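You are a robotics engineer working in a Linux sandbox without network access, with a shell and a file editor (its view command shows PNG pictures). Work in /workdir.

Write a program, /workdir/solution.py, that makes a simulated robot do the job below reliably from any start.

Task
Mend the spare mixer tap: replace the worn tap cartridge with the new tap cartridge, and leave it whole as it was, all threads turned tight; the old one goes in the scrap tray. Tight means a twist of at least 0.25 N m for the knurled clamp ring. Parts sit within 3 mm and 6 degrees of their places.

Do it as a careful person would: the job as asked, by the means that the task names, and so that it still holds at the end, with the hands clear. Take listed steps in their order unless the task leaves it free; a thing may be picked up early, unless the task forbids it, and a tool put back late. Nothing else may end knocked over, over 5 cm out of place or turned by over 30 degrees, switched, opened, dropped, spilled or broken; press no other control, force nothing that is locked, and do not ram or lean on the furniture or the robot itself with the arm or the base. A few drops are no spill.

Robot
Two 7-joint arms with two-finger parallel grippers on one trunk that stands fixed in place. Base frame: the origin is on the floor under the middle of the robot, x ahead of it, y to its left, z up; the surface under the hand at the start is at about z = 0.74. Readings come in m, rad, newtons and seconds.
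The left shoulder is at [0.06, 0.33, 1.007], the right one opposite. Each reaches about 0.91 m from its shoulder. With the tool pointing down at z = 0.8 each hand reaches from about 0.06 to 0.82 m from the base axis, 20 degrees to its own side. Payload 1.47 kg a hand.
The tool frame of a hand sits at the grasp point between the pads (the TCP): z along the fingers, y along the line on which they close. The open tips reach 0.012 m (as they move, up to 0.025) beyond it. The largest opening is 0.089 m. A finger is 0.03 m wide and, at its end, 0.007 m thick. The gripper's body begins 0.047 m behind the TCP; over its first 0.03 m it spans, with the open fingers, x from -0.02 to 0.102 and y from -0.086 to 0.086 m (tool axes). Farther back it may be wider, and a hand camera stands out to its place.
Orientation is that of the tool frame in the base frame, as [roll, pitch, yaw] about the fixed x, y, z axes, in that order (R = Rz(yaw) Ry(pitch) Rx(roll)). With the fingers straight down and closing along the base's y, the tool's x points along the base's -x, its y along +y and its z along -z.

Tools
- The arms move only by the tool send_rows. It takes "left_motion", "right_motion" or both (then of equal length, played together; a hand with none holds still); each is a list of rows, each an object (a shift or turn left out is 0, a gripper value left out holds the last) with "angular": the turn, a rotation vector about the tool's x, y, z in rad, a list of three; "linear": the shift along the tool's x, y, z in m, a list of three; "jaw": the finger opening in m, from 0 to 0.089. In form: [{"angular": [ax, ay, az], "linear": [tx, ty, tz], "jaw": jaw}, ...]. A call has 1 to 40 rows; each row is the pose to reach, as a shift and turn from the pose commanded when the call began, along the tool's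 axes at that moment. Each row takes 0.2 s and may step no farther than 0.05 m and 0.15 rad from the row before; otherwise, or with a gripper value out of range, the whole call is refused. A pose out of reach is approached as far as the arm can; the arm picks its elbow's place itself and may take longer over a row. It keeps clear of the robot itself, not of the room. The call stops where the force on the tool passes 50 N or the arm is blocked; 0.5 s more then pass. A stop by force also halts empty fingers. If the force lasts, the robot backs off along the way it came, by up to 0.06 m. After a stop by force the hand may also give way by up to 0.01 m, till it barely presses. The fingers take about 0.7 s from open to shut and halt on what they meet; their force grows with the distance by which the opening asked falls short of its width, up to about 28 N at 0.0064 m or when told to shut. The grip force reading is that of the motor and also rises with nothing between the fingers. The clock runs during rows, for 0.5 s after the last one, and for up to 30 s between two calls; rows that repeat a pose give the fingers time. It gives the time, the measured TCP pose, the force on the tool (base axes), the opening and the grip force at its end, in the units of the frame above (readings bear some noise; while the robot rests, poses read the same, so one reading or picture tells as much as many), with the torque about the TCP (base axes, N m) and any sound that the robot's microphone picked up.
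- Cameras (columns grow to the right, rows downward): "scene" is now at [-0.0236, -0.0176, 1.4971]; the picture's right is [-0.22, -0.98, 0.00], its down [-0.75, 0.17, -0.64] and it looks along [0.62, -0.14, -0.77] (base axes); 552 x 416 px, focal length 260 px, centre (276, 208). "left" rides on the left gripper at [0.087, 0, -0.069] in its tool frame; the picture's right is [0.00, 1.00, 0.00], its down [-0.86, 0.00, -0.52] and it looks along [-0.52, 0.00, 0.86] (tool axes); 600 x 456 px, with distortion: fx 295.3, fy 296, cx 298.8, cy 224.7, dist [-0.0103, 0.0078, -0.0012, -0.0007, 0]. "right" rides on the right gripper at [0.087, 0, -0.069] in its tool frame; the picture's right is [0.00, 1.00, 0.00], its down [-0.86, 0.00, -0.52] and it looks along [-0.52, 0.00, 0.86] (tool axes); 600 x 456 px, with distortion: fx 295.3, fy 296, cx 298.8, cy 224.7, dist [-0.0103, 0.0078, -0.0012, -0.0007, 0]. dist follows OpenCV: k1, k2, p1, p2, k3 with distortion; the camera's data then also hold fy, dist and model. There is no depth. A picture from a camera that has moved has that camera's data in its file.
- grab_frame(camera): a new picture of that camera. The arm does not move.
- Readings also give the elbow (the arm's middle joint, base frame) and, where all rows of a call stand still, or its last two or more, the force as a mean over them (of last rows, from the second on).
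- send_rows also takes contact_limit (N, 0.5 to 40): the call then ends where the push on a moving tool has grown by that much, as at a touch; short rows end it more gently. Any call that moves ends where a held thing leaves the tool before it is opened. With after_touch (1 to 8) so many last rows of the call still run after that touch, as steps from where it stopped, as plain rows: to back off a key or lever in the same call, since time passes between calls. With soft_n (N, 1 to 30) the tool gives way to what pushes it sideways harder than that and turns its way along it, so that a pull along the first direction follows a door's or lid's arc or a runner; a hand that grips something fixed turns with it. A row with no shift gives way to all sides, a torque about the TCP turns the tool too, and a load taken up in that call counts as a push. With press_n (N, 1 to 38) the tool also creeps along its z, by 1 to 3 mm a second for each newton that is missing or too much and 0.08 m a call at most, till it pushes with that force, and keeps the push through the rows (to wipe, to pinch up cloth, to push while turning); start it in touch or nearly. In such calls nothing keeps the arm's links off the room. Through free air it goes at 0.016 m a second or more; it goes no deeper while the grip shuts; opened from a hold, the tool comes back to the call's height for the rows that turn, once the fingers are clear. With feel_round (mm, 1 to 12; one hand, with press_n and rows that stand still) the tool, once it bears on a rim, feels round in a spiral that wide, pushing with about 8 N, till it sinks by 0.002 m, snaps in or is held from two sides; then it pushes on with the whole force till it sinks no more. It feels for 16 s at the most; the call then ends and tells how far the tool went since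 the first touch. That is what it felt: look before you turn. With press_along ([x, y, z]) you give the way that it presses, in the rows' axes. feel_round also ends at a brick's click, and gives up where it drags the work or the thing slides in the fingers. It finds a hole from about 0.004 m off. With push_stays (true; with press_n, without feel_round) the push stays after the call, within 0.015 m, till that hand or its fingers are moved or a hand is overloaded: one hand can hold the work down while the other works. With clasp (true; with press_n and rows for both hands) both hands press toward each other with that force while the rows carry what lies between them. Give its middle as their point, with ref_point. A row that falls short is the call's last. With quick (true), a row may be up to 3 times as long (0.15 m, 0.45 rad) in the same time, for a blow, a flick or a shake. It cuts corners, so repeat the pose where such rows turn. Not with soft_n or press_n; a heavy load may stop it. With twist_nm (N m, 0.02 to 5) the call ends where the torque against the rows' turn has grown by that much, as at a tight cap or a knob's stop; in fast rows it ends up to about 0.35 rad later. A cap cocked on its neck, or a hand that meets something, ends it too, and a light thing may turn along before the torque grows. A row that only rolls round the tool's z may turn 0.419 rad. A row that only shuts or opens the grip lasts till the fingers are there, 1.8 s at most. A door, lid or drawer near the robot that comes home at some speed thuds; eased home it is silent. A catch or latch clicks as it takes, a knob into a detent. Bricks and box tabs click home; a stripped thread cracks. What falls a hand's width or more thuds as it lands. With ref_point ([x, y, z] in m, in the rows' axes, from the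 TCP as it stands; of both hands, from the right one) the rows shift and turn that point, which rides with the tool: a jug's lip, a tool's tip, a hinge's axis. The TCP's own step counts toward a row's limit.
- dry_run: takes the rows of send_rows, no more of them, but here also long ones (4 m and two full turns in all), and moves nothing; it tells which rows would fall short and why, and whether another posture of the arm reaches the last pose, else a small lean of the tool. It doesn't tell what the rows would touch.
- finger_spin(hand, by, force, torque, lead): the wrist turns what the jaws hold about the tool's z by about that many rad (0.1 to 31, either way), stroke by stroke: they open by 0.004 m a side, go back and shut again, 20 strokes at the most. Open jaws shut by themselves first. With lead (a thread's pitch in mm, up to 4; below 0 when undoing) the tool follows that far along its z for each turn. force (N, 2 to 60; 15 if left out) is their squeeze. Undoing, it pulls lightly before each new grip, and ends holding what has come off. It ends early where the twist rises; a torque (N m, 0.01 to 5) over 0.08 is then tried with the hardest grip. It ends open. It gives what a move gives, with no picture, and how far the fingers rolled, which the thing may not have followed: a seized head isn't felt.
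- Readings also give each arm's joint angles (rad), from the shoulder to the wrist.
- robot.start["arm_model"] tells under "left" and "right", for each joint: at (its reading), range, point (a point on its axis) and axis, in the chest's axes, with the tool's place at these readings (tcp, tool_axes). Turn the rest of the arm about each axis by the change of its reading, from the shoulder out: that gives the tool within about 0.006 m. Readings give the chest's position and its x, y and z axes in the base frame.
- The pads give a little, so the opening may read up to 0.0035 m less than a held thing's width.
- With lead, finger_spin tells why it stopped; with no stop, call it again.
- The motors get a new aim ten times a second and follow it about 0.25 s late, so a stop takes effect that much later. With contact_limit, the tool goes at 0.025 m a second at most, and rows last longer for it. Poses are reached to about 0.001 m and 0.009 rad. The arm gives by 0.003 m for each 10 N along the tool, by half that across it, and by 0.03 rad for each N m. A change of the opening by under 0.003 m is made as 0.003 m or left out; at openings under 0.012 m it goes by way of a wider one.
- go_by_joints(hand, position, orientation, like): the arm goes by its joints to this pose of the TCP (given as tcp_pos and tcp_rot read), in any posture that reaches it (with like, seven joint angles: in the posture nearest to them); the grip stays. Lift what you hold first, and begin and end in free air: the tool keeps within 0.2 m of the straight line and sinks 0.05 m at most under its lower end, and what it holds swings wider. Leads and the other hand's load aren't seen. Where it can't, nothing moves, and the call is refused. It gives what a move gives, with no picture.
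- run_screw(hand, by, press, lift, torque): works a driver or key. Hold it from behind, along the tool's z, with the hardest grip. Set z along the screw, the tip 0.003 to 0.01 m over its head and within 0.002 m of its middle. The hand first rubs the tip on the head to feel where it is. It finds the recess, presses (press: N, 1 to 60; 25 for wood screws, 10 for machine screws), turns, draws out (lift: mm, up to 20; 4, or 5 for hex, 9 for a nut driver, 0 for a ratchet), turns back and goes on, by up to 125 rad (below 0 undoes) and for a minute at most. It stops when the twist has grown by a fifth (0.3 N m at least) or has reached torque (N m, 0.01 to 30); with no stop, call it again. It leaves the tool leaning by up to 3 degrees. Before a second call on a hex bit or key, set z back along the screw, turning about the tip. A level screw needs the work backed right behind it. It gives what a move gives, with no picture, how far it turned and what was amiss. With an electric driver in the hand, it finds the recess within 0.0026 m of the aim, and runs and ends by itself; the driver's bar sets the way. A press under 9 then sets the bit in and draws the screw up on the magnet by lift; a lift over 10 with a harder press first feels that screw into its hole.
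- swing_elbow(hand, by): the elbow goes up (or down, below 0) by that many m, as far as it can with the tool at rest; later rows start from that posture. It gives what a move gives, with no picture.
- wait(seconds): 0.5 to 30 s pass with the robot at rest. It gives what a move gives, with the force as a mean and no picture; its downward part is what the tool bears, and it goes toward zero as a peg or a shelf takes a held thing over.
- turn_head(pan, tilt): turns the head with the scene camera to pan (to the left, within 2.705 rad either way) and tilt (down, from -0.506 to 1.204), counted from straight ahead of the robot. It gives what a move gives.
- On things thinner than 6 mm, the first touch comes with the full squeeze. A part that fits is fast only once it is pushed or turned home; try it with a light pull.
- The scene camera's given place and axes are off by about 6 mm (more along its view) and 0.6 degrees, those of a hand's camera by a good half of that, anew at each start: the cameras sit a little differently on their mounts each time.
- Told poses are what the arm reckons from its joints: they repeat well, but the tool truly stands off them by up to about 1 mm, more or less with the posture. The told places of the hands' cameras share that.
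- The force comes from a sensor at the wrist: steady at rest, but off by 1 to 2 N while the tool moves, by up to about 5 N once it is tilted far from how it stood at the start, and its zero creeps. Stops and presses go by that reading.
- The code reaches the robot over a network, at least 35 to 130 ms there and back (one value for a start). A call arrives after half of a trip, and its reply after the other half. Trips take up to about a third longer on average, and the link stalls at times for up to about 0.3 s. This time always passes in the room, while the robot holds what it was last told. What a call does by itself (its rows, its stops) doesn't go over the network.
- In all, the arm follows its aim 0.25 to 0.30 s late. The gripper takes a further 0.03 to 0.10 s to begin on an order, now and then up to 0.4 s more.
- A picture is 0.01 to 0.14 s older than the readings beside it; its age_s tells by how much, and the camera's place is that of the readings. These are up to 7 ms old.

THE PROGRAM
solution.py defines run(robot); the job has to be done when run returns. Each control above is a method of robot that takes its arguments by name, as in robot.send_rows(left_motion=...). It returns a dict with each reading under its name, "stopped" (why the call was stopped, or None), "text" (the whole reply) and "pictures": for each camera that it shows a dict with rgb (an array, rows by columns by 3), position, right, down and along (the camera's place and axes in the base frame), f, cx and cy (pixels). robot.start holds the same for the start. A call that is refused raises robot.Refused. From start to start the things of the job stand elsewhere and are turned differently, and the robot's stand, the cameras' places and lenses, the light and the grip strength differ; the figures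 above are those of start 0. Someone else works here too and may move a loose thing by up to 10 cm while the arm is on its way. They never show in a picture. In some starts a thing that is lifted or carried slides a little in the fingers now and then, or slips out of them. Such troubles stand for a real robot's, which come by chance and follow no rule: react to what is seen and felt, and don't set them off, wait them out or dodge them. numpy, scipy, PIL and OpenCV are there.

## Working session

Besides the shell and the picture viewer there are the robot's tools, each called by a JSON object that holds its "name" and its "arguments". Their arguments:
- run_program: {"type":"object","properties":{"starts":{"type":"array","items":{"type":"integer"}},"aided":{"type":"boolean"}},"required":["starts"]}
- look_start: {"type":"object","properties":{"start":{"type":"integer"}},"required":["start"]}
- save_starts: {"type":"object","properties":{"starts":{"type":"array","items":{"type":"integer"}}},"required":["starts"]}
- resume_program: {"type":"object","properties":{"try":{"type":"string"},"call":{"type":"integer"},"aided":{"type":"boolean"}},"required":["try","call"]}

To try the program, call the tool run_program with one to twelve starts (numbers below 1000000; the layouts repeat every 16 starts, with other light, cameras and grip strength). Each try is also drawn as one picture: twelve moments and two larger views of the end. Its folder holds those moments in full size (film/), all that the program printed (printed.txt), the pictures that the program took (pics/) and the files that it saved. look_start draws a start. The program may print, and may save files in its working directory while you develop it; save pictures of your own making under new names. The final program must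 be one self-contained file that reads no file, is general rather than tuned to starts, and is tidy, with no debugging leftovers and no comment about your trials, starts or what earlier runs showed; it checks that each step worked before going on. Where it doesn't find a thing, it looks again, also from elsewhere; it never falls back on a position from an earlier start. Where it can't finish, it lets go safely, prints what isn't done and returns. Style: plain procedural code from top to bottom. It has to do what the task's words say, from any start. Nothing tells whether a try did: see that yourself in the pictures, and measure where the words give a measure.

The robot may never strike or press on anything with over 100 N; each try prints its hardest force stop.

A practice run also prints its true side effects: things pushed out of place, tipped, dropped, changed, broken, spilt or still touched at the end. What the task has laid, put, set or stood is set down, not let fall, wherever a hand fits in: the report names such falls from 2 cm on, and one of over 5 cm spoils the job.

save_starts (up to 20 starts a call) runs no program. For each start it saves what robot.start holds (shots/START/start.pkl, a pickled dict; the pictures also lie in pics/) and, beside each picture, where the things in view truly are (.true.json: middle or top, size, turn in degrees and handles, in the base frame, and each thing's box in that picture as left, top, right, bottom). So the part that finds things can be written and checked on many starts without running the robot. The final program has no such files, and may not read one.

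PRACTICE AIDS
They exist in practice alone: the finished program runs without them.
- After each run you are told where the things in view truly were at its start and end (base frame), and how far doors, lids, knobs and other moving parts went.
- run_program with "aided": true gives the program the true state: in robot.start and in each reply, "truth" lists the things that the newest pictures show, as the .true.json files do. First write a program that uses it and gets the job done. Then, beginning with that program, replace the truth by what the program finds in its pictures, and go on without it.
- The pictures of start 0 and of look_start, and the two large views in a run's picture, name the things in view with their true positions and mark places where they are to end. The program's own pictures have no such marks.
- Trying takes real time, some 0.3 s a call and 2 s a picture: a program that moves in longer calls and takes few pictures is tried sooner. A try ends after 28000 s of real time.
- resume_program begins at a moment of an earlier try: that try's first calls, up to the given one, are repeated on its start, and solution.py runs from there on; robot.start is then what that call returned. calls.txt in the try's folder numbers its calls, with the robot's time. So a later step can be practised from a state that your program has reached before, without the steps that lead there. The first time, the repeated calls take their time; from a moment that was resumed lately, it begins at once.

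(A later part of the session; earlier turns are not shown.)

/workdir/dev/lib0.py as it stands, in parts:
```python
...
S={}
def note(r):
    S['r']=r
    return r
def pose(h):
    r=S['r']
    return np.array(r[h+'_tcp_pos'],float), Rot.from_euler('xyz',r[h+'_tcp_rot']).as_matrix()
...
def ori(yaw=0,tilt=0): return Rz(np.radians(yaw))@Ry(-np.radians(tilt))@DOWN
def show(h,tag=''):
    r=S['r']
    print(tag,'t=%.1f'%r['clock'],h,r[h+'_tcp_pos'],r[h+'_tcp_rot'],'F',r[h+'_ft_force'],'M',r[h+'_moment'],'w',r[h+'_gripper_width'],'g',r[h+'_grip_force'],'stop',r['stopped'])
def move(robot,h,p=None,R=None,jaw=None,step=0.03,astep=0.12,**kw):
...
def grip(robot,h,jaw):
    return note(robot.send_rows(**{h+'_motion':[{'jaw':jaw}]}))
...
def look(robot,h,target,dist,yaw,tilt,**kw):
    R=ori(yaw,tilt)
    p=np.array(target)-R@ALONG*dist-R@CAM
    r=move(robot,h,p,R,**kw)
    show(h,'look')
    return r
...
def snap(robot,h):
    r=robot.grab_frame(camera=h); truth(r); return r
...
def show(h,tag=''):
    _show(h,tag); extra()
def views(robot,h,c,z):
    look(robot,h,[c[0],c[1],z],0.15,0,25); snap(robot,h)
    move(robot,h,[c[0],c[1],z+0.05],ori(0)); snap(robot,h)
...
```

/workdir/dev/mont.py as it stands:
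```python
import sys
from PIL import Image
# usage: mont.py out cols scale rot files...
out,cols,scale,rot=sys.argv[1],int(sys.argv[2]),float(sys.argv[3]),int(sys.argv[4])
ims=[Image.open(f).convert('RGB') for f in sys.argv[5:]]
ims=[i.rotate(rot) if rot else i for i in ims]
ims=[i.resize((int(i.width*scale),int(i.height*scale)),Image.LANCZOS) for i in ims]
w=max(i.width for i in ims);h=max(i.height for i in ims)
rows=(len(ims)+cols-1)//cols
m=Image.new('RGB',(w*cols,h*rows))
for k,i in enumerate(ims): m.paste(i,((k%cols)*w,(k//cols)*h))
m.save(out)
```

```bash
cd /workdir; grep -v "stops so far\|>> stopped" runs/004_start0/printed.txt | cut -c1-200 | head -50; ls runs/004_start0/pics/*.png;  f=($(ls runs/004_start0/pics/*right.png)); python3 dev/mont.py pics/a.png 3 1 180 ${f[@]:1}
```

```text
down t=9.7 right [0.6496, -0.0296, 0.891] [3.141, -0.005, 1.564] F [0.1, 0.0, 0.2] M [-0.01, 0.0, -0.01] w 0.0599 g 0.1 stop None
grip t=11.4 right [0.65, -0.0299, 0.8912] [-3.142, -0.005, 1.565] F [0.3, -0.1, 0.0] M [0.02, 0.0, 0.03] w 0.0484 g 28.0 stop None
     new tap cartridge [[0.48, 0.002, 0.777], [0.026, 0.029, 0.074], 27.0, 0, [0.74, 0.814]]
     tap handle [[0.65, -0.06, 0.887], [0.1, 0.04, 0.026], -90.0, 2, [0.873, 0.902]]
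     tap cover [[0.65, -0.03, 0.854], [0.048, 0.048, 0.038], -90.0, 0, [0.835, 0.874]]
     tap scrap [[0.545, -0.205, 0.744], [0.084, 0.084], -90.0]
lift t=12.8 right [0.6498, -0.0297, 0.8947] [-3.138, 0.003, 1.574] F [0.1, -0.3, -1.3] M [0.05, -0.01, -0.02] w 0.0484 g 27.3 stop None
   >> heard: pop
lift t=14.0 right [0.6503, -0.0303, 0.9008] [3.135, -0.004, 1.574] F [-0.9, -0.2, -0.4] M [0.01, 0.08, 0.0] w 0.0484 g 27.7 stop None
lift t=14.9 right [0.6503, -0.0298, 0.9043] [-3.14, 0.002, 1.567] F [-0.1, -0.4, -1.0] M [0.06, -0.02, -0.01] w 0.0484 g 27.7 stop None
lift t=15.9 right [0.6492, -0.0298, 0.9077] [-3.138, 0.002, 1.567] F [0.3, 0.0, -1.1] M [0.01, 0.05, 0.0] w 0.0484 g 27.6 stop None
lift t=17.1 right [0.6505, -0.0304, 0.9127] [-3.14, 0.002, 1.576] F [-0.1, -0.2, -0.8] M [0.04, -0.03, -0.01] w 0.0484 g 27.0 stop None
lift t=18.1 right [0.6493, -0.0298, 0.9488] [3.14, 0.0, 1.566] F [0.0, -0.5, -1.2] M [0.08, 0.0, -0.01] w 0.0484 g 27.4 stop None
     heat stop ring [[0.65, -0.03, 0.866], [0.027, 0.027, 0.006], -90.0, 0, [0.863, 0.869]]
     tap handle [[0.65, -0.06, 0.944], [0.1, 0.04, 0.026], -90.0, 0, [0.931, 0.957]]
     knurled clamp ring [[0.65, -0.03, 0.851], [0.041, 0.041, 0.024], -90.0, 0, [0.839, 0.863]]
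     tap cover [[0.65, -0.03, 0.912], [0.048, 0.048, 0.038], -90.0, 0, [0.892, 0.931]]
set t=23.6 right [0.4005, -0.1598, 0.7967] [-3.133, 0.009, 1.569] F [0.1, 0.2, 0.1] M [0.09, -0.01, 0.0] w 0.0484 g 27.5 stop stopped in row 2 (right hand): the force on the tool changed by as much as
open t=24.6 right [0.4005, -0.1599, 0.7966] [-3.133, 0.009, 1.569] F [0.2, -0.4, -0.2] M [0.06, 0.02, -0.01] w 0.0596 g 0.0 stop None
     tap handle [[0.4, -0.191, 0.791], [0.1, 0.04, 0.026], -90.0, 0, [0.778, 0.804]]
     tap cover [[0.401, -0.16, 0.759], [0.048, 0.048, 0.038], -90.0, 0, [0.74, 0.778]]
look t=32.4 right [0.6328, -0.0296, 0.9271] [-3.138, 0.431, -3.134] F [-0.1, -0.2, -0.1] M [0.04, -0.03, 0.0] w 0.0887 g 0.1 stop None
     worn tap cartridge [[0.648, -0.03, 0.856], [0.026, 0.029, 0.074], -90.0, 0, [0.819, 0.893]]
down t=41.4 right [0.6493, -0.0295, 0.8614] [-3.142, 0.003, 1.572] F [0.5, 0.0, 0.0] M [0.0, 0.07, -0.01] w 0.0697 g 0.1 stop None
grip t=43.1 right [0.6498, -0.0295, 0.8618] [3.138, 0.002, 1.572] F [3.7, 1.5, 0.0] M [0.01, -0.17, 0.03] w 0.0409 g 28.1 stop None
lift t=44.3 right [0.6501, -0.0297, 0.8618] [3.14, 0.002, 1.572] F [2.6, 0.8, -4.9] M [0.03, 0.41, -0.12] w 0.0409 g 27.9 stop None
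lift t=45.9 right [0.65, -0.0301, 0.8631] [-3.136, 0.002, 1.573] F [7.0, 5.9, -17.3] M [0.12, -0.1, -0.02] w 0.0409 g 27.6 stop None
lift t=47.7 right [0.65, -0.0309, 0.8684] [-3.137, 0.007, 1.571] F [8.5, 5.4, -27.5] M [0.12, -0.25, -0.01] w 0.0409 g 27.8 stop None
lift t=49.0 right [0.65, -0.0313, 0.8715] [-3.14, 0.005, 1.566] F [2.0, 0.0, -2.9] M [-0.14, -0.09, -0.09] w 0.0409 g 28.0 stop stopped in row 4 (right hand): the force on the tool passed its limit at
lift t=50.8 right [0.65, -0.0313, 0.8715] [-3.14, 0.007, 1.569] F [5.4, 1.6, -16.4] M [0.01, -0.11, -0.05] w 0.0409 g 27.7 stop None
lift t=51.8 right [0.6499, -0.0322, 0.8798] [-3.14, 0.009, 1.575] F [0.5, -2.8, 3.7] M [-0.1, -0.14, 0.08] w 0.0409 g 28.1 stop stopped in row 3 (right hand): the force on the tool passed its limit at
set t=54.5 right [0.6442, -0.0384, 0.8861] [3.058, -0.023, 1.544] F [-9.4, -4.1, 4.9] M [-0.1, 0.11, 0.11] w 0.034 g 26.8 stop stopped in row 1 (right hand): the force on the tool changed by as much a
open t=56.0 right [0.6442, -0.0383, 0.8861] [3.06, -0.021, 1.547] F [0.4, -0.1, -0.3] M [0.01, 0.05, -0.01] w 0.07 g 0.0 stop None
look t=65.4 right [0.634, -0.0298, 0.9186] [-3.14, 0.431, 3.14] F [0.2, 0.0, -0.3] M [0.01, 0.0, -0.02] w 0.0887 g 0.0 stop None
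     heat stop ring [[0.651, -0.03, 0.866], [0.027, 0.027, 0.006], 110.0, 0, [0.863, 0.869]]
     knurled clamp ring [[0.65, -0.03, 0.851], [0.041, 0.041, 0.024], -99.0, 0, [0.839, 0.863]]
runs/004_start0/pics/000_left.png
runs/004_start0/pics/000_right.png
runs/004_start0/pics/000_scene.png
runs/004_start0/pics/007_right.png
runs/004_start0/pics/015_right.png
runs/004_start0/pics/022_right.png
runs/004_start0/pics/027_right.png
runs/004_start0/pics/029_right.png
runs/004_start0/pics/035_right.png
runs/004_start0/pics/043_right.png
runs/004_start0/pics/050_right.png
runs/004_start0/pics/056_right.png
runs/004_start0/pics/058_right.png
```

View /workdir/pics/a.png

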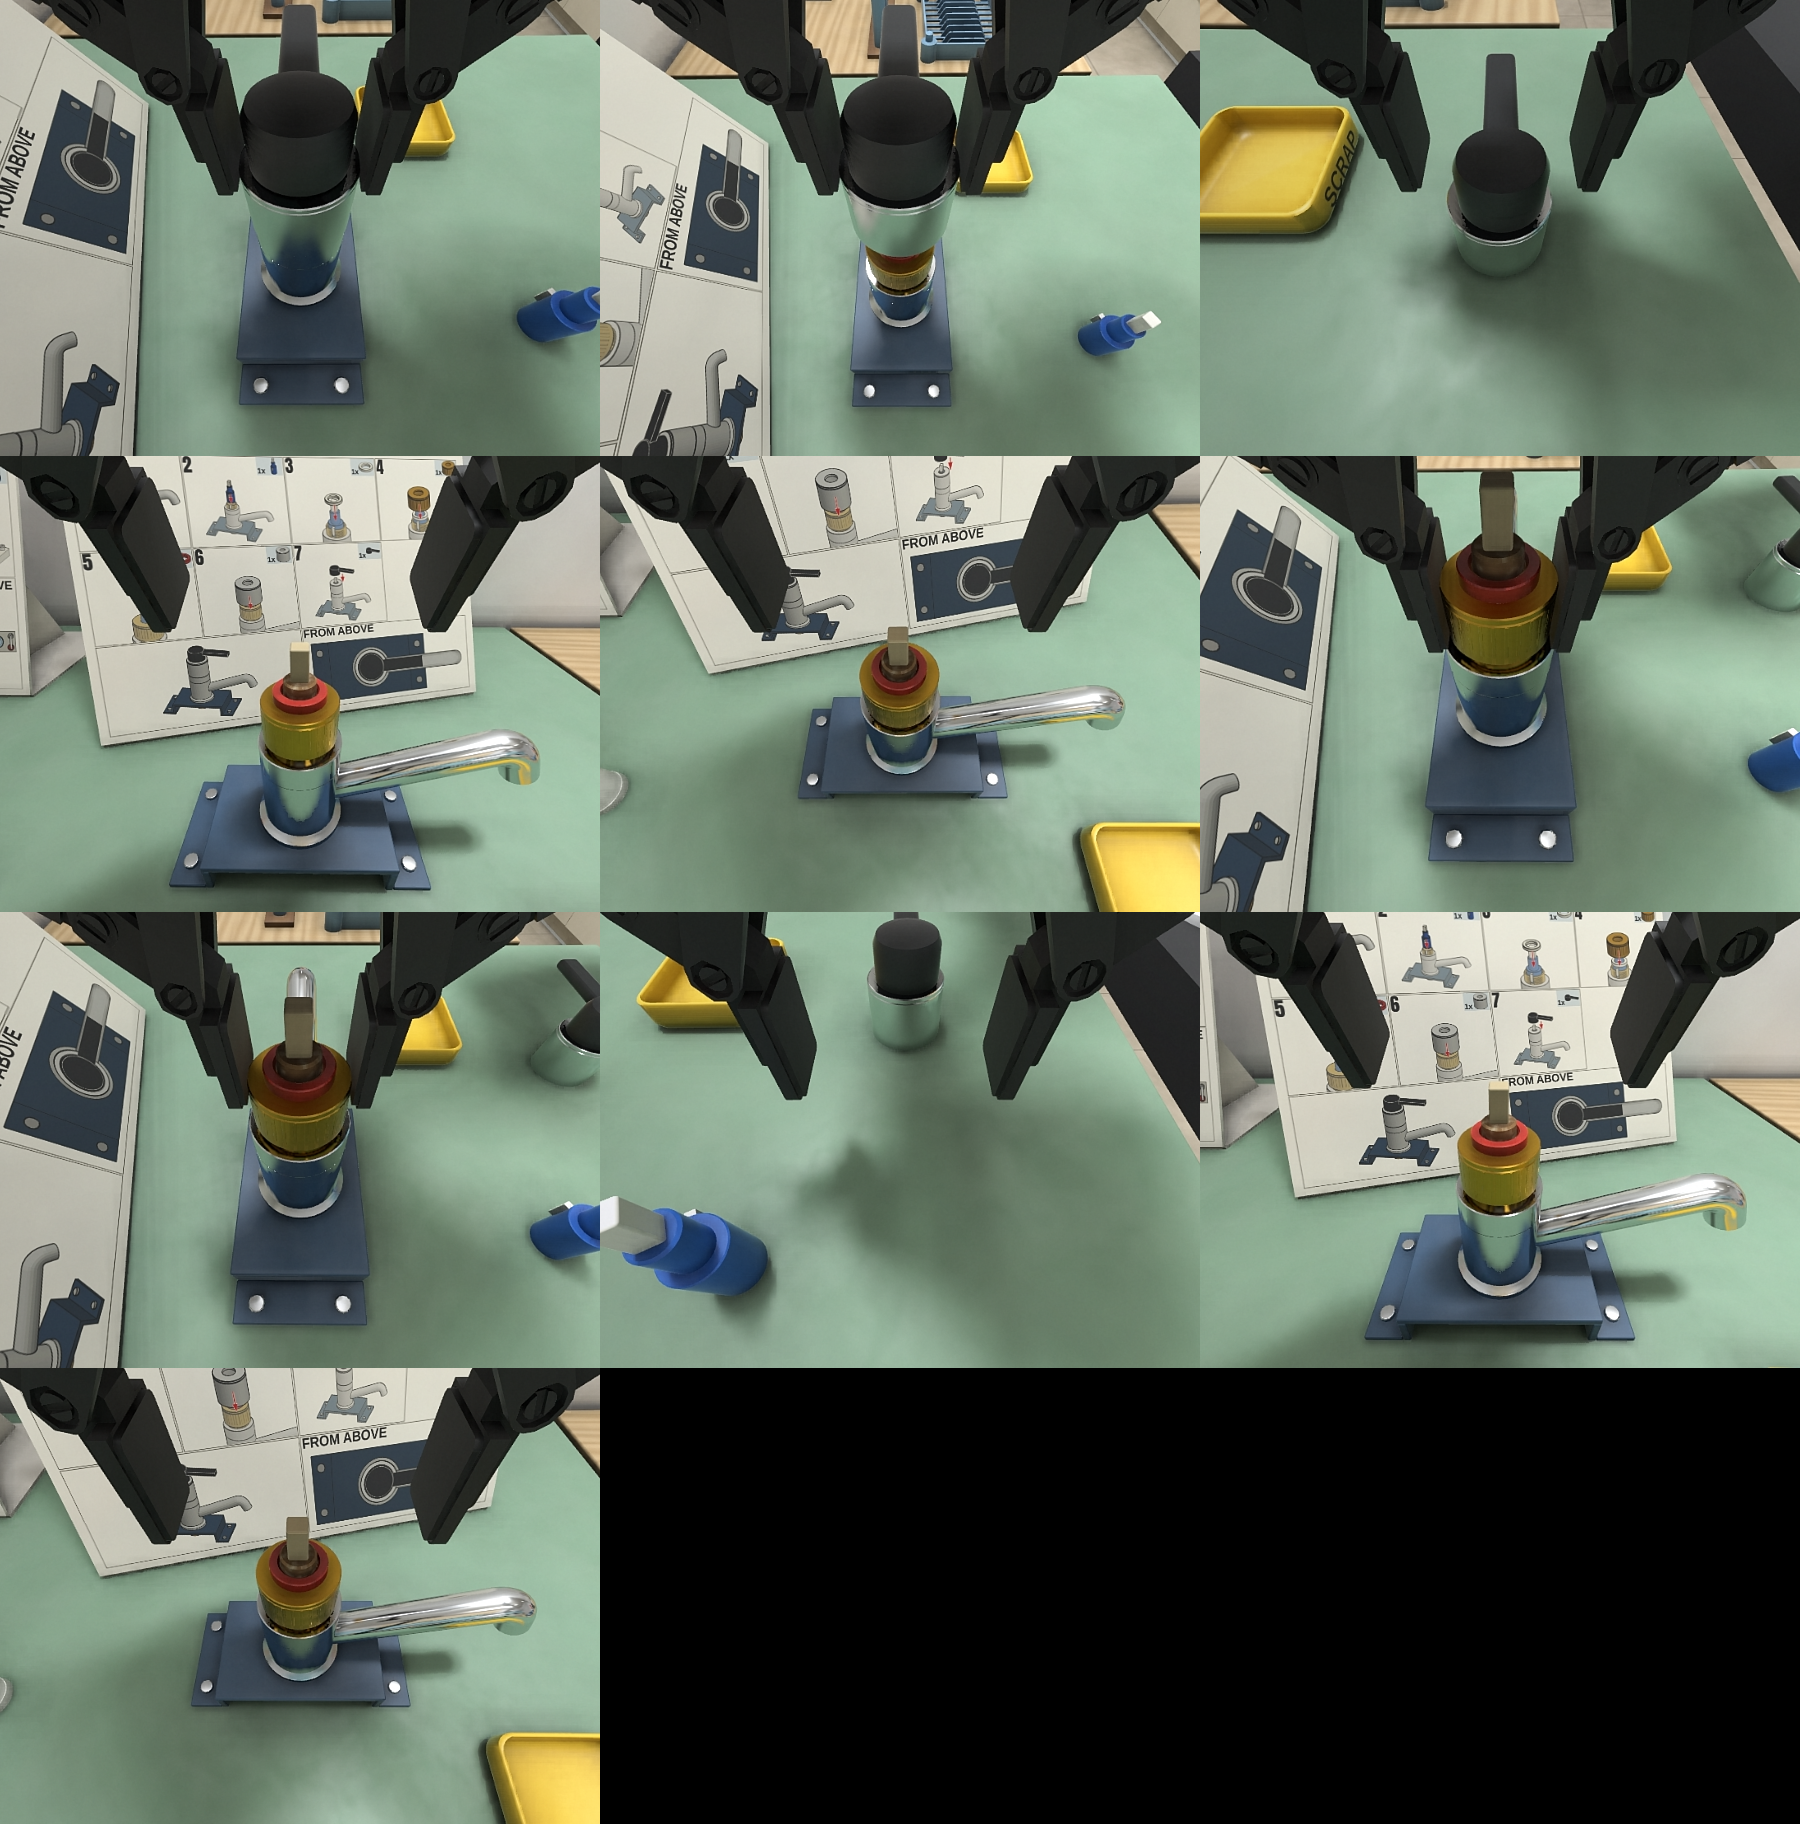

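```bash
cd /workdir; cat >> dev/lib0.py <<'E'
def tip(w): return 0.012-0.04204+np.sqrt(0.055**2-(w/2-0.0089)**2)
def extra():
    for l in S['r']['text'].split('\n'):
        if not any(l.startswith(k) for k in ('clock','left_','right_','chest','head','left joints','right joints','stopped in','stops so')): print('   >>',l)
def _show(h,tag=''):
    r=S['r']
    print(tag,'t=%.1f'%r['clock'],r[h+'_tcp_pos'],r[h+'_tcp_rot'],'F',r[h+'_ft_force'],'M',r[h+'_moment'],'w',r[h+'_gripper_width'],'g',r[h+'_grip_force'],(r['stopped'] or '')[:90])
def pull(robot,h,c,ztip,w,yaw,n=3,dz=0.003,lift=True):
    z=ztip+tip(w)
    move(robot,h,[*c,0.96],ori(yaw),jaw=w+0.014)
    move(robot,h,[*c,z+0.01],ori(yaw),step=0.015)
    move(robot,h,[*c,z],ori(yaw),step=0.003,contact_limit=6); show(h,'down')
    grip(robot,h,0.0); show(h,'grip'); snap(robot,h)
    if not lift: return
    for k in range(n):
        r=move(robot,h,[*c,z+dz*(k+1)],ori(yaw),step=0.001,contact_limit=30); show(h,'lift')
        if r['stopped']: raise SystemExit
    move(robot,h,[*c,0.96],ori(yaw),step=0.01); show(h,'lift'); snap(robot,h)
def park(robot,h,xy,yaw,zfast,jaw=0.06):
    move(robot,h,[*xy,0.96],ori(yaw))
    move(robot,h,[*xy,zfast],ori(yaw))
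    r=move(robot,h,[*xy,0.755],ori(yaw),step=0.002,contact_limit=3); show(h,'set')
    grip(robot,h,jaw); show(h,'open')
    move(robot,h,[*xy,0.81],ori(yaw)); snap(robot,h)
    move(robot,h,[*xy,0.96],ori(yaw))
E
cat dev/lib0.py > solution.py; cat >> solution.py <<'E'
def run(robot):
    note(robot.start)
    h='right'
    r=move(robot,'left',[0.35,0.3,1.15])
    c=np.array([0.65,-0.03])
    pull(robot,h,c,0.879,0.04,-90,n=5,dz=0.0015)
    park(robot,h,[0.40,-0.2],-90,0.785)
    pull(robot,h,c,0.848,0.048,-90)
    park(robot,h,[0.40,-0.11],-90,0.79,0.07)
    pull(robot,h,c,0.8640,0.027,-90)
    park(robot,h,[0.48,-0.11],-90,0.78,0.04)
    pull(robot,h,c,0.842,0.041,-90,lift=False)
    for k in range(3):
        r=note(robot.finger_spin(hand=h,by=-3.14,force=40,lead=-1.5)); show(h,'spin'); snap(robot,h)
E
```

```text
(no output)
```

{"name": "run_program", "arguments": {"starts": [0], "aided": true}}

```text
start 0: the program ran to its end; ended at 150 s after 65 calls; force stops 0; side effects: none; picture: runs/005_start0/film.png
truly, at the start (base frame, m): new tap cartridge middle [0.48, 0.002, 0.777], turned 27.0 degrees; tap handle middle [0.65, -0.06, 0.887], turned -90.0 degrees; tap cover middle [0.65, -0.03, 0.854], turned -90.0 degrees; tap scrap top [0.545, -0.205, 0.744], turned -90.0 degrees; scrap tray middle [0.545, -0.205, 0.751], turned -90.0 degrees; valve knob middle [0.53, 0.215, 0.751], turned -90.0 degrees; swivel spout middle [0.522, 0.36, 0.815], turned -90.0 degrees
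truly, at the end (base frame, m): new tap cartridge middle [0.48, 0.002, 0.777], turned 27.0 degrees; slip washer middle [0.65, -0.03, 0.857], turned -90.0 degrees; heat stop ring middle [0.481, -0.11, 0.743], turned -90.0 degrees; tap handle middle [0.401, -0.23, 0.753], turned -90.0 degrees; knurled clamp ring middle [0.65, -0.03, 0.853], turned 92.0 degrees; tap cover middle [0.4, -0.11, 0.759], turned -90.0 degrees; worn tap cartridge middle [0.648, -0.03, 0.856], turned -90.0 degrees; tap scrap top [0.545, -0.205, 0.744], turned -90.0 degrees; tap leaflet middle [0.871, -0.017, 0.873], turned -77.0 degrees; scrap tray middle [0.545, -0.205, 0.751], turned -90.0 degrees; sediment cartridge middle [0.615, 0.215, 0.78], turned -90.0 degrees; valve knob middle [0.53, 0.215, 0.751], turned -90.0 degrees; mineral cartridge middle [0.66, 0.285, 0.78], turned -90.0 degrees; carbon cartridge middle [0.57, 0.285, 0.78], turned -90.0 degrees; swivel spout middle [0.522, 0.36, 0.815], turned -90.0 degrees
], [0.048, 0.048, 0.038], -90.0, 0, [0.74, 0.778]]
down t=57.5 [0.6498, -0.0308, 0.8886] [-3.142, 0.0, 1.571] F [0.0, -0.1, -0.3] M [0.0, 0.0, 0.0] w 0.0409 g 0.0 
grip t=58.6 [0.6502, -0.0299, 0.8885] [-3.142, 0.0, 1.571] F [0.1, 0.0, -0.4] M [0.0, 0.02, 0.0] w 0.0268 g 27.9 
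lift t=60.1 [0.6501, -0.03, 0.8917] [-3.142, 0.0, 1.571] F [0.2, 0.0, -0.4] M [0.0, 0.03, 0.0] w 0.0268 g 27.3 
lift t=61.5 [0.6501, -0.0298, 0.8952] [-3.142, 0.0, 1.571] F [0.3, 0.3, -0.5] M [-0.05, 0.05, -0.01] w 0.0268 g 27.5 
lift t=62.6 [0.6497, -0.0305, 0.8968] [-3.142, 0.0, 1.571] F [-0.3, -0.3, -0.6] M [0.04, -0.03, 0.0] w 0.0268 g 27.8 
lift t=64.6 [0.6495, -0.0303, 0.9564] [-3.142, -0.001, 1.571] F [0.2, -0.2, -0.6] M [0.02, 0.03, -0.02] w 0.0268 g 28.1 
   >> right hand out of reach, approached as far as the arm can: row 7 (row 7: joint 1 at its end (1 is at the shoulder); short by 0.005 m and 0.0 rad)
     heat stop ring [[0.65, -0.03, 0.934], [0.027, 0.027, 0.006], -90.0, 0, [0.931, 0.937]]
set t=70.9 [0.4802, -0.1101, 0.7657] [3.136, 0.002, 1.569] F [0.2, -0.1, 0.5] M [0.03, 0.03, 0.0] w 0.0268 g 27.5 stopped in row 10 (right hand): the force on the tool changed by as much as was asked; the
open t=71.9 [0.4802, -0.1101, 0.7656] [3.136, 0.004, 1.569] F [0.2, -0.2, -0.2] M [0.04, 0.04, 0.0] w 0.0403 g 0.1 
     heat stop ring [[0.481, -0.11, 0.743], [0.027, 0.027, 0.006], -90.0, 0, [0.74, 0.746]]
down t=79.7 [0.6496, -0.0302, 0.8656] [3.14, 0.002, 1.576] F [0.5, -0.2, -0.3] M [0.02, 0.06, -0.01] w 0.0553 g 0.0 
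grip t=80.7 [0.65, -0.0303, 0.8654] [3.138, 0.0, 1.57] F [-0.4, -0.6, 0.5] M [0.06, -0.12, 0.03] w 0.0409 g 27.8 
     slip washer [[0.65, -0.03, 0.857], [0.029, 0.029, 0.005], -90.0, 0, [0.855, 0.86]]
spin t=103.8 [0.65, -0.0296, 0.8665] [-3.131, -0.014, 1.592] F [0.4, 0.4, -0.3] M [-0.08, 0.05, 0.0] w 0.0612 g 0.1 
   >> fingers rolled: -3.142
   >> strokes: 3
     knurled clamp ring [[0.65, -0.03, 0.851], [0.041, 0.041, 0.024], 91.0, 0, [0.839, 0.864]]
spin t=126.9 [0.6503, -0.0297, 0.8675] [-3.11, -0.009, 1.601] F [0.2, -0.2, -0.7] M [0.02, 0.03, 0.0] w 0.0612 g 0.0 
   >> fingers rolled: -3.142
   >> strokes: 3
     knurled clamp ring [[0.65, -0.03, 0.852], [0.041, 0.041, 0.024], -88.0, 0, [0.84, 0.864]]
spin t=150.2 [0.6502, -0.0296, 0.8697] [-3.11, -0.01, 1.607] F [0.0, -0.3, -0.2] M [0.03, -0.01, 0.01] w 0.0612 g 0.1 
   >> fingers rolled: -3.142
   >> strokes: 3
     knurled clamp ring [[0.65, -0.03, 0.853], [0.041, 0.041, 0.024], 92.0, 0, [0.841, 0.865]]
```

```bash
cd /workdir; head -40 runs/005_start0/printed.txt | cut -c1-180; tail -8 runs/005_start0/calls.txt
cat dev/lib0.py > solution.py; cat >> solution.py <<'E'
def run(robot):
    note(robot.start)
    h='right'
    c=np.array([0.65,-0.03])
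    print(S['r']['right_joint angles'])
    for k in range(8):
        r=note(robot.finger_spin(hand=h,by=-3.14,force=30,lead=-1.5)); show(h,'spin'); snap(robot,h)
        if r['right_gripper_width']<0.045: break
E
```

```text
down t=7.9 [0.6499, -0.0298, 0.9022] [-3.14, 0.0, 1.567] F [0.1, 0.2, 0.0] M [-0.04, 0.01, 0.01] w 0.054 g 0.0 
grip t=9.5 [0.6501, -0.0298, 0.9026] [-3.14, 0.0, 1.567] F [0.2, 0.1, 0.0] M [-0.02, 0.01, 0.0] w 0.04 g 27.4 
     new tap cartridge [[0.48, 0.002, 0.777], [0.026, 0.029, 0.074], 27.0, 0, [0.74, 0.814]]
     tap handle [[0.65, -0.06, 0.887], [0.1, 0.04, 0.026], -90.0, 2, [0.873, 0.902]]
     tap cover [[0.65, -0.03, 0.854], [0.048, 0.048, 0.038], -90.0, 0, [0.835, 0.874]]
     tap scrap [[0.545, -0.205, 0.744], [0.084, 0.084], -90.0]
lift t=10.5 [0.6501, -0.0296, 0.9047] [-3.14, 0.0, 1.576] F [-0.1, 0.1, -0.7] M [-0.02, -0.03, 0.0] w 0.04 g 27.7 
lift t=11.5 [0.6496, -0.0298, 0.9054] [3.135, 0.0, 1.567] F [-0.1, 1.7, -0.9] M [0.05, -0.02, 0.0] w 0.04 g 27.3 
lift t=12.4 [0.6501, -0.0301, 0.9071] [-3.138, -0.003, 1.569] F [0.0, 2.7, -1.0] M [0.03, 0.04, 0.0] w 0.04 g 27.7 
lift t=13.4 [0.6497, -0.0301, 0.909] [-3.136, 0.004, 1.578] F [0.2, 2.5, -1.4] M [0.06, 0.06, -0.01] w 0.04 g 27.1 
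lift t=14.4 [0.6503, -0.0298, 0.9097] [3.14, 0.005, 1.569] F [-1.9, 1.3, -1.0] M [0.03, 0.09, -0.01] w 0.04 g 27.9 
lift t=16.2 [0.6506, -0.0311, 0.9606] [3.136, -0.002, 1.569] F [-0.3, -0.2, -0.7] M [0.05, -0.05, 0.0] w 0.04 g 27.7 
     heat stop ring [[0.65, -0.03, 0.866], [0.027, 0.027, 0.006], -90.0, 0, [0.863, 0.869]]
     tap handle [[0.651, -0.061, 0.945], [0.1, 0.04, 0.026], -90.0, 2, [0.93, 0.96]]
     worn tap cartridge [[0.648, -0.03, 0.856], [0.026, 0.029, 0.074], -90.0, 0, [0.819, 0.893]]
set t=23.9 [0.4013, -0.2, 0.7682] [-3.142, 0.0, 1.571] F [0.6, -0.6, 0.5] M [0.04, 0.07, 0.0] w 0.04 g 28.2 stopped in row 11 (right hand): the force on the tool changed by as much
open t=24.9 [0.4009, -0.2007, 0.7681] [-3.142, 0.0, 1.571] F [0.2, -0.2, 0.3] M [0.02, 0.02, -0.01] w 0.0596 g 0.0 
     tap handle [[0.401, -0.23, 0.753], [0.1, 0.04, 0.026], -90.0, 0, [0.74, 0.766]]
down t=34.0 [0.6502, -0.0301, 0.8706] [-3.138, 0.002, 1.574] F [0.3, -0.2, 0.3] M [0.02, 0.04, 0.0] w 0.0628 g 0.0 
grip t=35.5 [0.6498, -0.0298, 0.8707] [3.138, 0.004, 1.573] F [0.3, 0.1, 0.0] M [0.0, 0.04, 0.0] w 0.0484 g 27.7 
lift t=37.1 [0.6498, -0.0298, 0.8737] [3.138, -0.005, 1.573] F [0.2, 0.0, -0.3] M [0.0, 0.02, 0.0] w 0.0484 g 28.0 
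   >> heard: pop
lift t=38.5 [0.65, -0.0299, 0.8769] [-3.135, 0.002, 1.564] F [0.2, -0.4, -0.5] M [0.04, 0.02, 0.0] w 0.0484 g 27.8 
lift t=39.7 [0.6506, -0.0301, 0.8804] [3.14, 0.003, 1.573] F [-0.1, 0.1, -0.2] M [-0.03, 0.0, 0.0] w 0.0484 g 27.6 
lift t=41.8 [0.6495, -0.0298, 0.9597] [3.138, -0.003, 1.573] F [0.0, -0.2, -0.5] M [0.03, 0.0, 0.0] w 0.0484 g 27.7 
     knurled clamp ring [[0.65, -0.03, 0.851], [0.041, 0.041, 0.024], -90.0, 0, [0.839, 0.863]]
     tap cover [[0.65, -0.03, 0.943], [0.048, 0.048, 0.038], -90.0, 0, [0.924, 0.963]]
set t=48.5 [0.3999, -0.1099, 0.7758] [-3.138, 0.0, 1.571] F [0.2, 0.2, 0.1] M [-0.03, 0.02, 0.0] w 0.0484 g 27.6 stopped in row 9 (right hand): the force on the tool changed by as 
open t=49.5 [0.3998, -0.1099, 0.7758] [-3.138, 0.002, 1.571] F [0.2, 0.2, -0.1] M [-0.04, 0.03, 0.0] w 0.0697 g 0.0 
     tap cover [[0.4, -0.11, 0.759], [0.048, 0.048, 0.038], -90.0, 0, [0.74, 0.778]]
down t=57.5 [0.6498, -0.0308, 0.8886] [-3.142, 0.0, 1.571] F [0.0, -0.1, -0.3] M [0.0, 0.0, 0.0] w 0.0409 g 0.0 
grip t=58.6 [0.6502, -0.0299, 0.8885] [-3.142, 0.0, 1.571] F [0.1, 0.0, -0.4] M [0.0, 0.02, 0.0] w 0.0268 g 27.9 
lift t=60.1 [0.6501, -0.03, 0.8917] [-3.142, 0.0, 1.571] F [0.2, 0.0, -0.4] M [0.0, 0.03, 0.0] w 0.0268 g 27.3 
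lift t=61.5 [0.6501, -0.0298, 0.8952] [-3.142, 0.0, 1.571] F [0.3, 0.3, -0.5] M [-0.05, 0.05, -0.01] w 0.0268 g 27.5 
lift t=62.6 [0.6497, -0.0305, 0.8968] [-3.142, 0.0, 1.571] F [-0.3, -0.3, -0.6] M [0.04, -0.03, 0.0] w 0.0268 g 27.8 
lift t=64.6 [0.6495, -0.0303, 0.9564] [-3.142, -0.001, 1.571] F [0.2, -0.2, -0.6] M [0.02, 0.03, -0.02] w 0.0268 g 28.1 
   >> right hand out of reach, approached as far as the arm can: row 7 (row 7: joint 1 at its end (1 is at the shoulder); short by 0.005 m and 0.0 rad)
     heat stop ring [[0.65, -0.03, 0.934], [0.027, 0.027, 0.006], -90.0, 0, [0.931, 0.937]]
set t=70.9 [0.4802, -0.1101, 0.7657] [3.136, 0.002, 1.569] F [0.2, -0.1, 0.5] M [0.03, 0.03, 0.0] w 0.0268 g 27.5 stopped in row 10 (right hand): the force on the tool changed by a
open t=71.9 [0.4802, -0.1101, 0.7656] [3.136, 0.004, 1.569] F [0.2, -0.2, -0.2] M [0.04, 0.04, 0.0] w 0.0403 g 0.1 
58 80.7 s send_rows
59 80.8 s grab_frame
60 103.8 s finger_spin
61 103.8 s grab_frame
62 126.9 s finger_spin
63 127.0 s grab_frame
64 150.2 s finger_spin
65 150.2 s grab_frame
```

{"name": "resume_program", "arguments": {"try": "runs/005_start0", "call": 64, "aided": true}}

```text
start 0: the program ran to its end; ended at 342 s after 16 calls; force stops 0; side effects: tap nut is still touched; picture: runs/006_start0/film.png
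truly, at the start (base frame, m): new tap cartridge middle [0.48, 0.002, 0.777], turned 27.0 degrees; tap handle middle [0.65, -0.06, 0.887], turned -90.0 degrees; tap cover middle [0.65, -0.03, 0.854], turned -90.0 degrees; tap scrap top [0.545, -0.205, 0.744], turned -90.0 degrees; scrap tray middle [0.545, -0.205, 0.751], turned -90.0 degrees; valve knob middle [0.53, 0.215, 0.751], turned -90.0 degrees; swivel spout middle [0.522, 0.36, 0.815], turned -90.0 degrees
truly, at the end (base frame, m): new tap cartridge middle [0.48, 0.002, 0.777], turned 27.0 degrees; heat stop ring middle [0.481, -0.11, 0.743], turned -90.0 degrees; tap handle middle [0.401, -0.23, 0.753], turned -90.0 degrees; knurled clamp ring middle [0.65, -0.03, 0.861], turned -46.0 degrees; tap cover middle [0.4, -0.11, 0.759], turned -90.0 degrees; worn tap cartridge middle [0.648, -0.03, 0.856], turned -90.0 degrees; tap scrap top [0.545, -0.205, 0.744], turned -90.0 degrees; tap leaflet middle [0.871, -0.017, 0.873], turned -77.0 degrees; scrap tray middle [0.545, -0.205, 0.751], turned -90.0 degrees; sediment cartridge middle [0.615, 0.215, 0.78], turned -90.0 degrees; valve knob middle [0.53, 0.215, 0.751], turned -90.0 degrees; mineral cartridge middle [0.66, 0.285, 0.78], turned -90.0 degrees; carbon cartridge middle [0.57, 0.285, 0.78], turned -90.0 degrees; swivel spout middle [0.522, 0.36, 0.815], turned -90.0 degrees
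0.857], [0.029, 0.029, 0.005], -90.0, 0, [0.855, 0.86]]
     heat stop ring [[0.481, -0.11, 0.743], [0.027, 0.027, 0.006], -90.0, 0, [0.74, 0.746]]
     tap handle [[0.401, -0.23, 0.753], [0.1, 0.04, 0.026], -90.0, 0, [0.74, 0.766]]
     knurled clamp ring [[0.65, -0.03, 0.854], [0.041, 0.041, 0.024], -87.0, 0, [0.842, 0.866]]
     tap cover [[0.4, -0.11, 0.759], [0.048, 0.048, 0.038], -90.0, 0, [0.74, 0.778]]
     worn tap cartridge [[0.648, -0.03, 0.856], [0.026, 0.029, 0.074], -90.0, 0, [0.819, 0.893]]
     tap scrap [[0.545, -0.205, 0.744], [0.084, 0.084], -90.0]
spin t=196.4 [0.6504, -0.0301, 0.872] [-3.114, -0.006, 1.622] F [0.3, -0.1, 0.1] M [0.0, 0.04, 0.0] w 0.0616 g 0.1 
   >> fingers rolled: -3.142
   >> strokes: 3
     knurled clamp ring [[0.65, -0.03, 0.854], [0.041, 0.041, 0.024], 94.0, 0, [0.842, 0.867]]
spin t=219.1 [0.6505, -0.0295, 0.8732] [-3.116, 0.0, 1.621] F [0.2, -0.1, -0.1] M [0.0, 0.03, 0.01] w 0.0616 g 0.0 
   >> fingers rolled: -3.142
   >> strokes: 3
     knurled clamp ring [[0.65, -0.03, 0.855], [0.041, 0.041, 0.024], -86.0, 0, [0.843, 0.867]]
spin t=252.1 [0.6503, -0.0298, 0.8747] [-3.117, -0.005, 1.606] F [-0.5, -0.3, -0.2] M [0.04, -0.08, 0.0] w 0.0619 g 0.1 
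   >> fingers rolled: -3.142
   >> strokes: 4
     knurled clamp ring [[0.65, -0.03, 0.855], [0.041, 0.041, 0.024], 57.0, 0, [0.843, 0.867]]
spin t=276.4 [0.6502, -0.0307, 0.8757] [-3.117, -0.003, 1.606] F [0.0, 0.2, 0.2] M [-0.03, -0.02, 0.0] w 0.0628 g 0.0 
   >> fingers rolled: -3.142
   >> strokes: 3
     knurled clamp ring [[0.65, -0.03, 0.855], [0.041, 0.041, 0.024], -123.0, 0, [0.843, 0.867]]
spin t=309.4 [0.6506, -0.0299, 0.8766] [-3.126, 0.009, 1.592] F [0.1, -0.3, -0.4] M [0.05, 0.0, 0.0] w 0.0625 g 0.0 
   >> fingers rolled: -3.142
   >> strokes: 4
     knurled clamp ring [[0.65, -0.03, 0.855], [0.041, 0.041, 0.024], 24.0, 0, [0.843, 0.867]]
spin t=333.6 [0.6502, -0.0295, 0.8778] [-3.127, 0.009, 1.597] F [-0.1, -0.4, 0.1] M [0.06, -0.03, 0.01] w 0.0612 g 0.0 
   >> fingers rolled: -3.142
   >> strokes: 3
     knurled clamp ring [[0.65, -0.03, 0.855], [0.041, 0.041, 0.024], -156.0, 0, [0.843, 0.867]]
spin t=341.6 [0.6505, -0.0298, 0.8832] [-3.136, -0.012, -2.77] F [0.3, -0.4, -1.4] M [0.05, 0.02, 0.01] w 0.0409 g 27.2 it has come off its thread and is still held
   >> fingers rolled: -1.92
   >> strokes: 2
   >> stopped: it has come off its thread and is still held
     knurled clamp ring [[0.65, -0.03, 0.861], [0.041, 0.041, 0.024], -46.0, 1, [0.848, 0.874]]
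```

```bash
cd /workdir; tail -4 runs/006_start0/calls.txt
cat dev/lib0.py > solution.py; cat >> solution.py <<'E'
def run(robot):
    note(robot.start)
    h='right'
    c=np.array([0.65,-0.03])
    p,R=pose(h)
    yaw=np.degrees(np.arctan2(-R[1,0],-R[0,0])); print(yaw, S['r']['right_joint angles'])
    move(robot,h,[*c,0.96],ori(yaw),step=0.005); show(h,'lift')
    move(robot,h,[*c,0.96],ori(-90),step=0.005); show(h,'lift'); snap(robot,h)
    park(robot,h,[0.40,-0.02],-90,0.785,0.06)
    move(robot,h,[0.5,-0.1,0.96],ori(0),jaw=0.089)
    views(robot,h,c,0.86)
    pull(robot,h,c,0.8555,0.029,-90)
    park(robot,h,[0.48,-0.06],-90,0.78,0.045)
    move(robot,h,[0.5,-0.1,0.96],ori(0),jaw=0.089)
    views(robot,h,c,0.86)
    pull(robot,h,c,0.857,0.018,-90,n=8)
    move(robot,h,[*c,0.98],ori(-90))
    move(robot,h,[0.545,-0.205,0.98],ori(-90))
    park(robot,h,[0.545,-0.205],-90,0.82,0.045)
    move(robot,h,[0.5,-0.1,0.96],ori(0),jaw=0.089)
    views(robot,h,c,0.84)
    look(robot,h,[*c,0.845],0.13,0,-25); snap(robot,h)
E
```

```text
77 333.6 s finger_spin
78 333.7 s grab_frame
79 341.6 s finger_spin
80 341.6 s grab_frame
```

{"name": "resume_program", "arguments": {"try": "runs/006_start0", "call": 79, "aided": true}}

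```text
start 0: the program ran to its end; ended at 436 s after 68 calls; force stops 0; side effects: none; picture: runs/007_start0/film.png
truly, at the start (base frame, m): new tap cartridge middle [0.48, 0.002, 0.777], turned 27.0 degrees; tap handle middle [0.65, -0.06, 0.887], turned -90.0 degrees; tap cover middle [0.65, -0.03, 0.854], turned -90.0 degrees; tap scrap top [0.545, -0.205, 0.744], turned -90.0 degrees; scrap tray middle [0.545, -0.205, 0.751], turned -90.0 degrees; valve knob middle [0.53, 0.215, 0.751], turned -90.0 degrees; swivel spout middle [0.522, 0.36, 0.815], turned -90.0 degrees
truly, at the end (base frame, m): new tap cartridge middle [0.48, 0.002, 0.777], turned 27.0 degrees; slip washer middle [0.48, -0.06, 0.742], turned -90.0 degrees; heat stop ring middle [0.481, -0.11, 0.743], turned -90.0 degrees; tap handle middle [0.401, -0.23, 0.753], turned -90.0 degrees; knurled clamp ring middle [0.4, -0.02, 0.752], turned -157.0 degrees; tap cover middle [0.4, -0.11, 0.759], turned -90.0 degrees; worn tap cartridge middle [0.544, -0.204, 0.781], turned -90.0 degrees; tap scrap top [0.545, -0.205, 0.744], turned -90.0 degrees; tap leaflet middle [0.871, -0.017, 0.873], turned -77.0 degrees; scrap tray middle [0.545, -0.205, 0.751], turned -90.0 degrees; sediment cartridge middle [0.615, 0.215, 0.78], turned -90.0 degrees; valve knob middle [0.53, 0.215, 0.751], turned -90.0 degrees; mineral cartridge middle [0.66, 0.285, 0.78], turned -90.0 degrees; carbon cartridge middle [0.57, 0.285, 0.78], turned -90.0 degrees; swivel spout middle [0.522, 0.36, 0.815], turned -90.0 degrees
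.569] F [0.0, -0.2, -0.3] M [0.02, -0.03, 0.01] w 0.0448 g 0.0 
     slip washer [[0.48, -0.06, 0.742], [0.029, 0.029, 0.005], -90.0, 0, [0.74, 0.745]]
look t=396.0 [0.6332, -0.0301, 0.9174] [-3.136, 0.433, 3.141] F [-0.3, -0.2, -0.5] M [0.03, -0.1, 0.03] w 0.0887 g 0.0 
down t=403.9 [0.6503, -0.0303, 0.8819] [-3.136, -0.002, 1.571] F [-0.1, -0.2, -0.4] M [0.02, -0.04, 0.01] w 0.032 g 0.1 
grip t=404.9 [0.6502, -0.0302, 0.882] [-3.136, -0.002, 1.571] F [-0.2, 0.0, -0.1] M [0.01, -0.03, 0.02] w 0.0167 g 27.9 
lift t=406.1 [0.6501, -0.0303, 0.8851] [3.138, 0.002, 1.571] F [0.3, -0.4, -0.7] M [0.05, 0.04, 0.0] w 0.0167 g 27.8 
lift t=407.3 [0.6497, -0.0294, 0.8881] [-3.136, 0.0, 1.571] F [0.4, -1.1, -1.0] M [-0.01, 0.0, 0.01] w 0.0167 g 27.8 
lift t=408.5 [0.6497, -0.0299, 0.8907] [3.136, -0.007, 1.571] F [0.0, -0.5, -0.5] M [0.05, 0.01, 0.01] w 0.0167 g 27.9 
lift t=409.9 [0.6502, -0.0302, 0.8942] [3.138, 0.002, 1.571] F [-0.3, -0.2, -0.7] M [0.03, -0.02, 0.0] w 0.0167 g 27.5 
lift t=411.1 [0.6501, -0.0303, 0.8973] [-3.136, -0.002, 1.571] F [0.1, -0.3, -0.7] M [0.02, -0.01, 0.01] w 0.0167 g 28.1 
lift t=412.2 [0.65, -0.0294, 0.9] [3.14, 0.002, 1.573] F [-0.3, -0.2, -0.9] M [-0.01, 0.01, 0.01] w 0.0167 g 27.3 
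lift t=413.6 [0.6499, -0.0303, 0.9031] [3.14, 0.0, 1.571] F [-0.3, 0.0, -1.1] M [0.0, -0.06, 0.01] w 0.0167 g 27.6 
lift t=414.8 [0.6501, -0.0295, 0.906] [-3.134, -0.002, 1.571] F [-0.3, -0.3, -1.1] M [0.04, -0.05, 0.01] w 0.0167 g 28.0 
lift t=416.6 [0.6501, -0.0308, 0.9598] [3.138, 0.0, 1.564] F [-0.1, -0.2, -1.1] M [0.02, -0.05, 0.01] w 0.0167 g 28.3 
     worn tap cartridge [[0.648, -0.03, 0.934], [0.026, 0.029, 0.074], -90.0, 0, [0.897, 0.971]]
set t=424.1 [0.5456, -0.2049, 0.807] [3.14, -0.005, 1.571] F [0.1, 0.0, 0.1] M [0.01, -0.02, 0.02] w 0.0167 g 28.0 stopped in row 8 (right hand): the force on the tool changed by as much as was asked; the 
open t=425.3 [0.5455, -0.2049, 0.807] [3.14, -0.005, 1.571] F [0.0, -0.3, -0.3] M [0.04, -0.03, 0.02] w 0.0448 g 0.1 
     worn tap cartridge [[0.544, -0.204, 0.781], [0.026, 0.029, 0.074], -90.0, 0, [0.744, 0.818]]
look t=433.0 [0.6328, -0.0294, 0.8977] [3.138, 0.429, -3.141] F [-0.2, 0.2, -0.2] M [-0.02, -0.05, -0.01] w 0.0884 g 0.0 
look t=435.5 [0.6552, -0.0313, 0.8882] [3.138, -0.059, -3.14] F [-0.1, -0.3, -0.5] M [0.04, -0.03, 0.01] w 0.0884 g 0.1 
   >> right hand out of reach, approached as far as the arm can: row 1 (row 1: joint 1 at its end (1 is at the shoulder); short by 0.004 m and 0.052 rad)
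```

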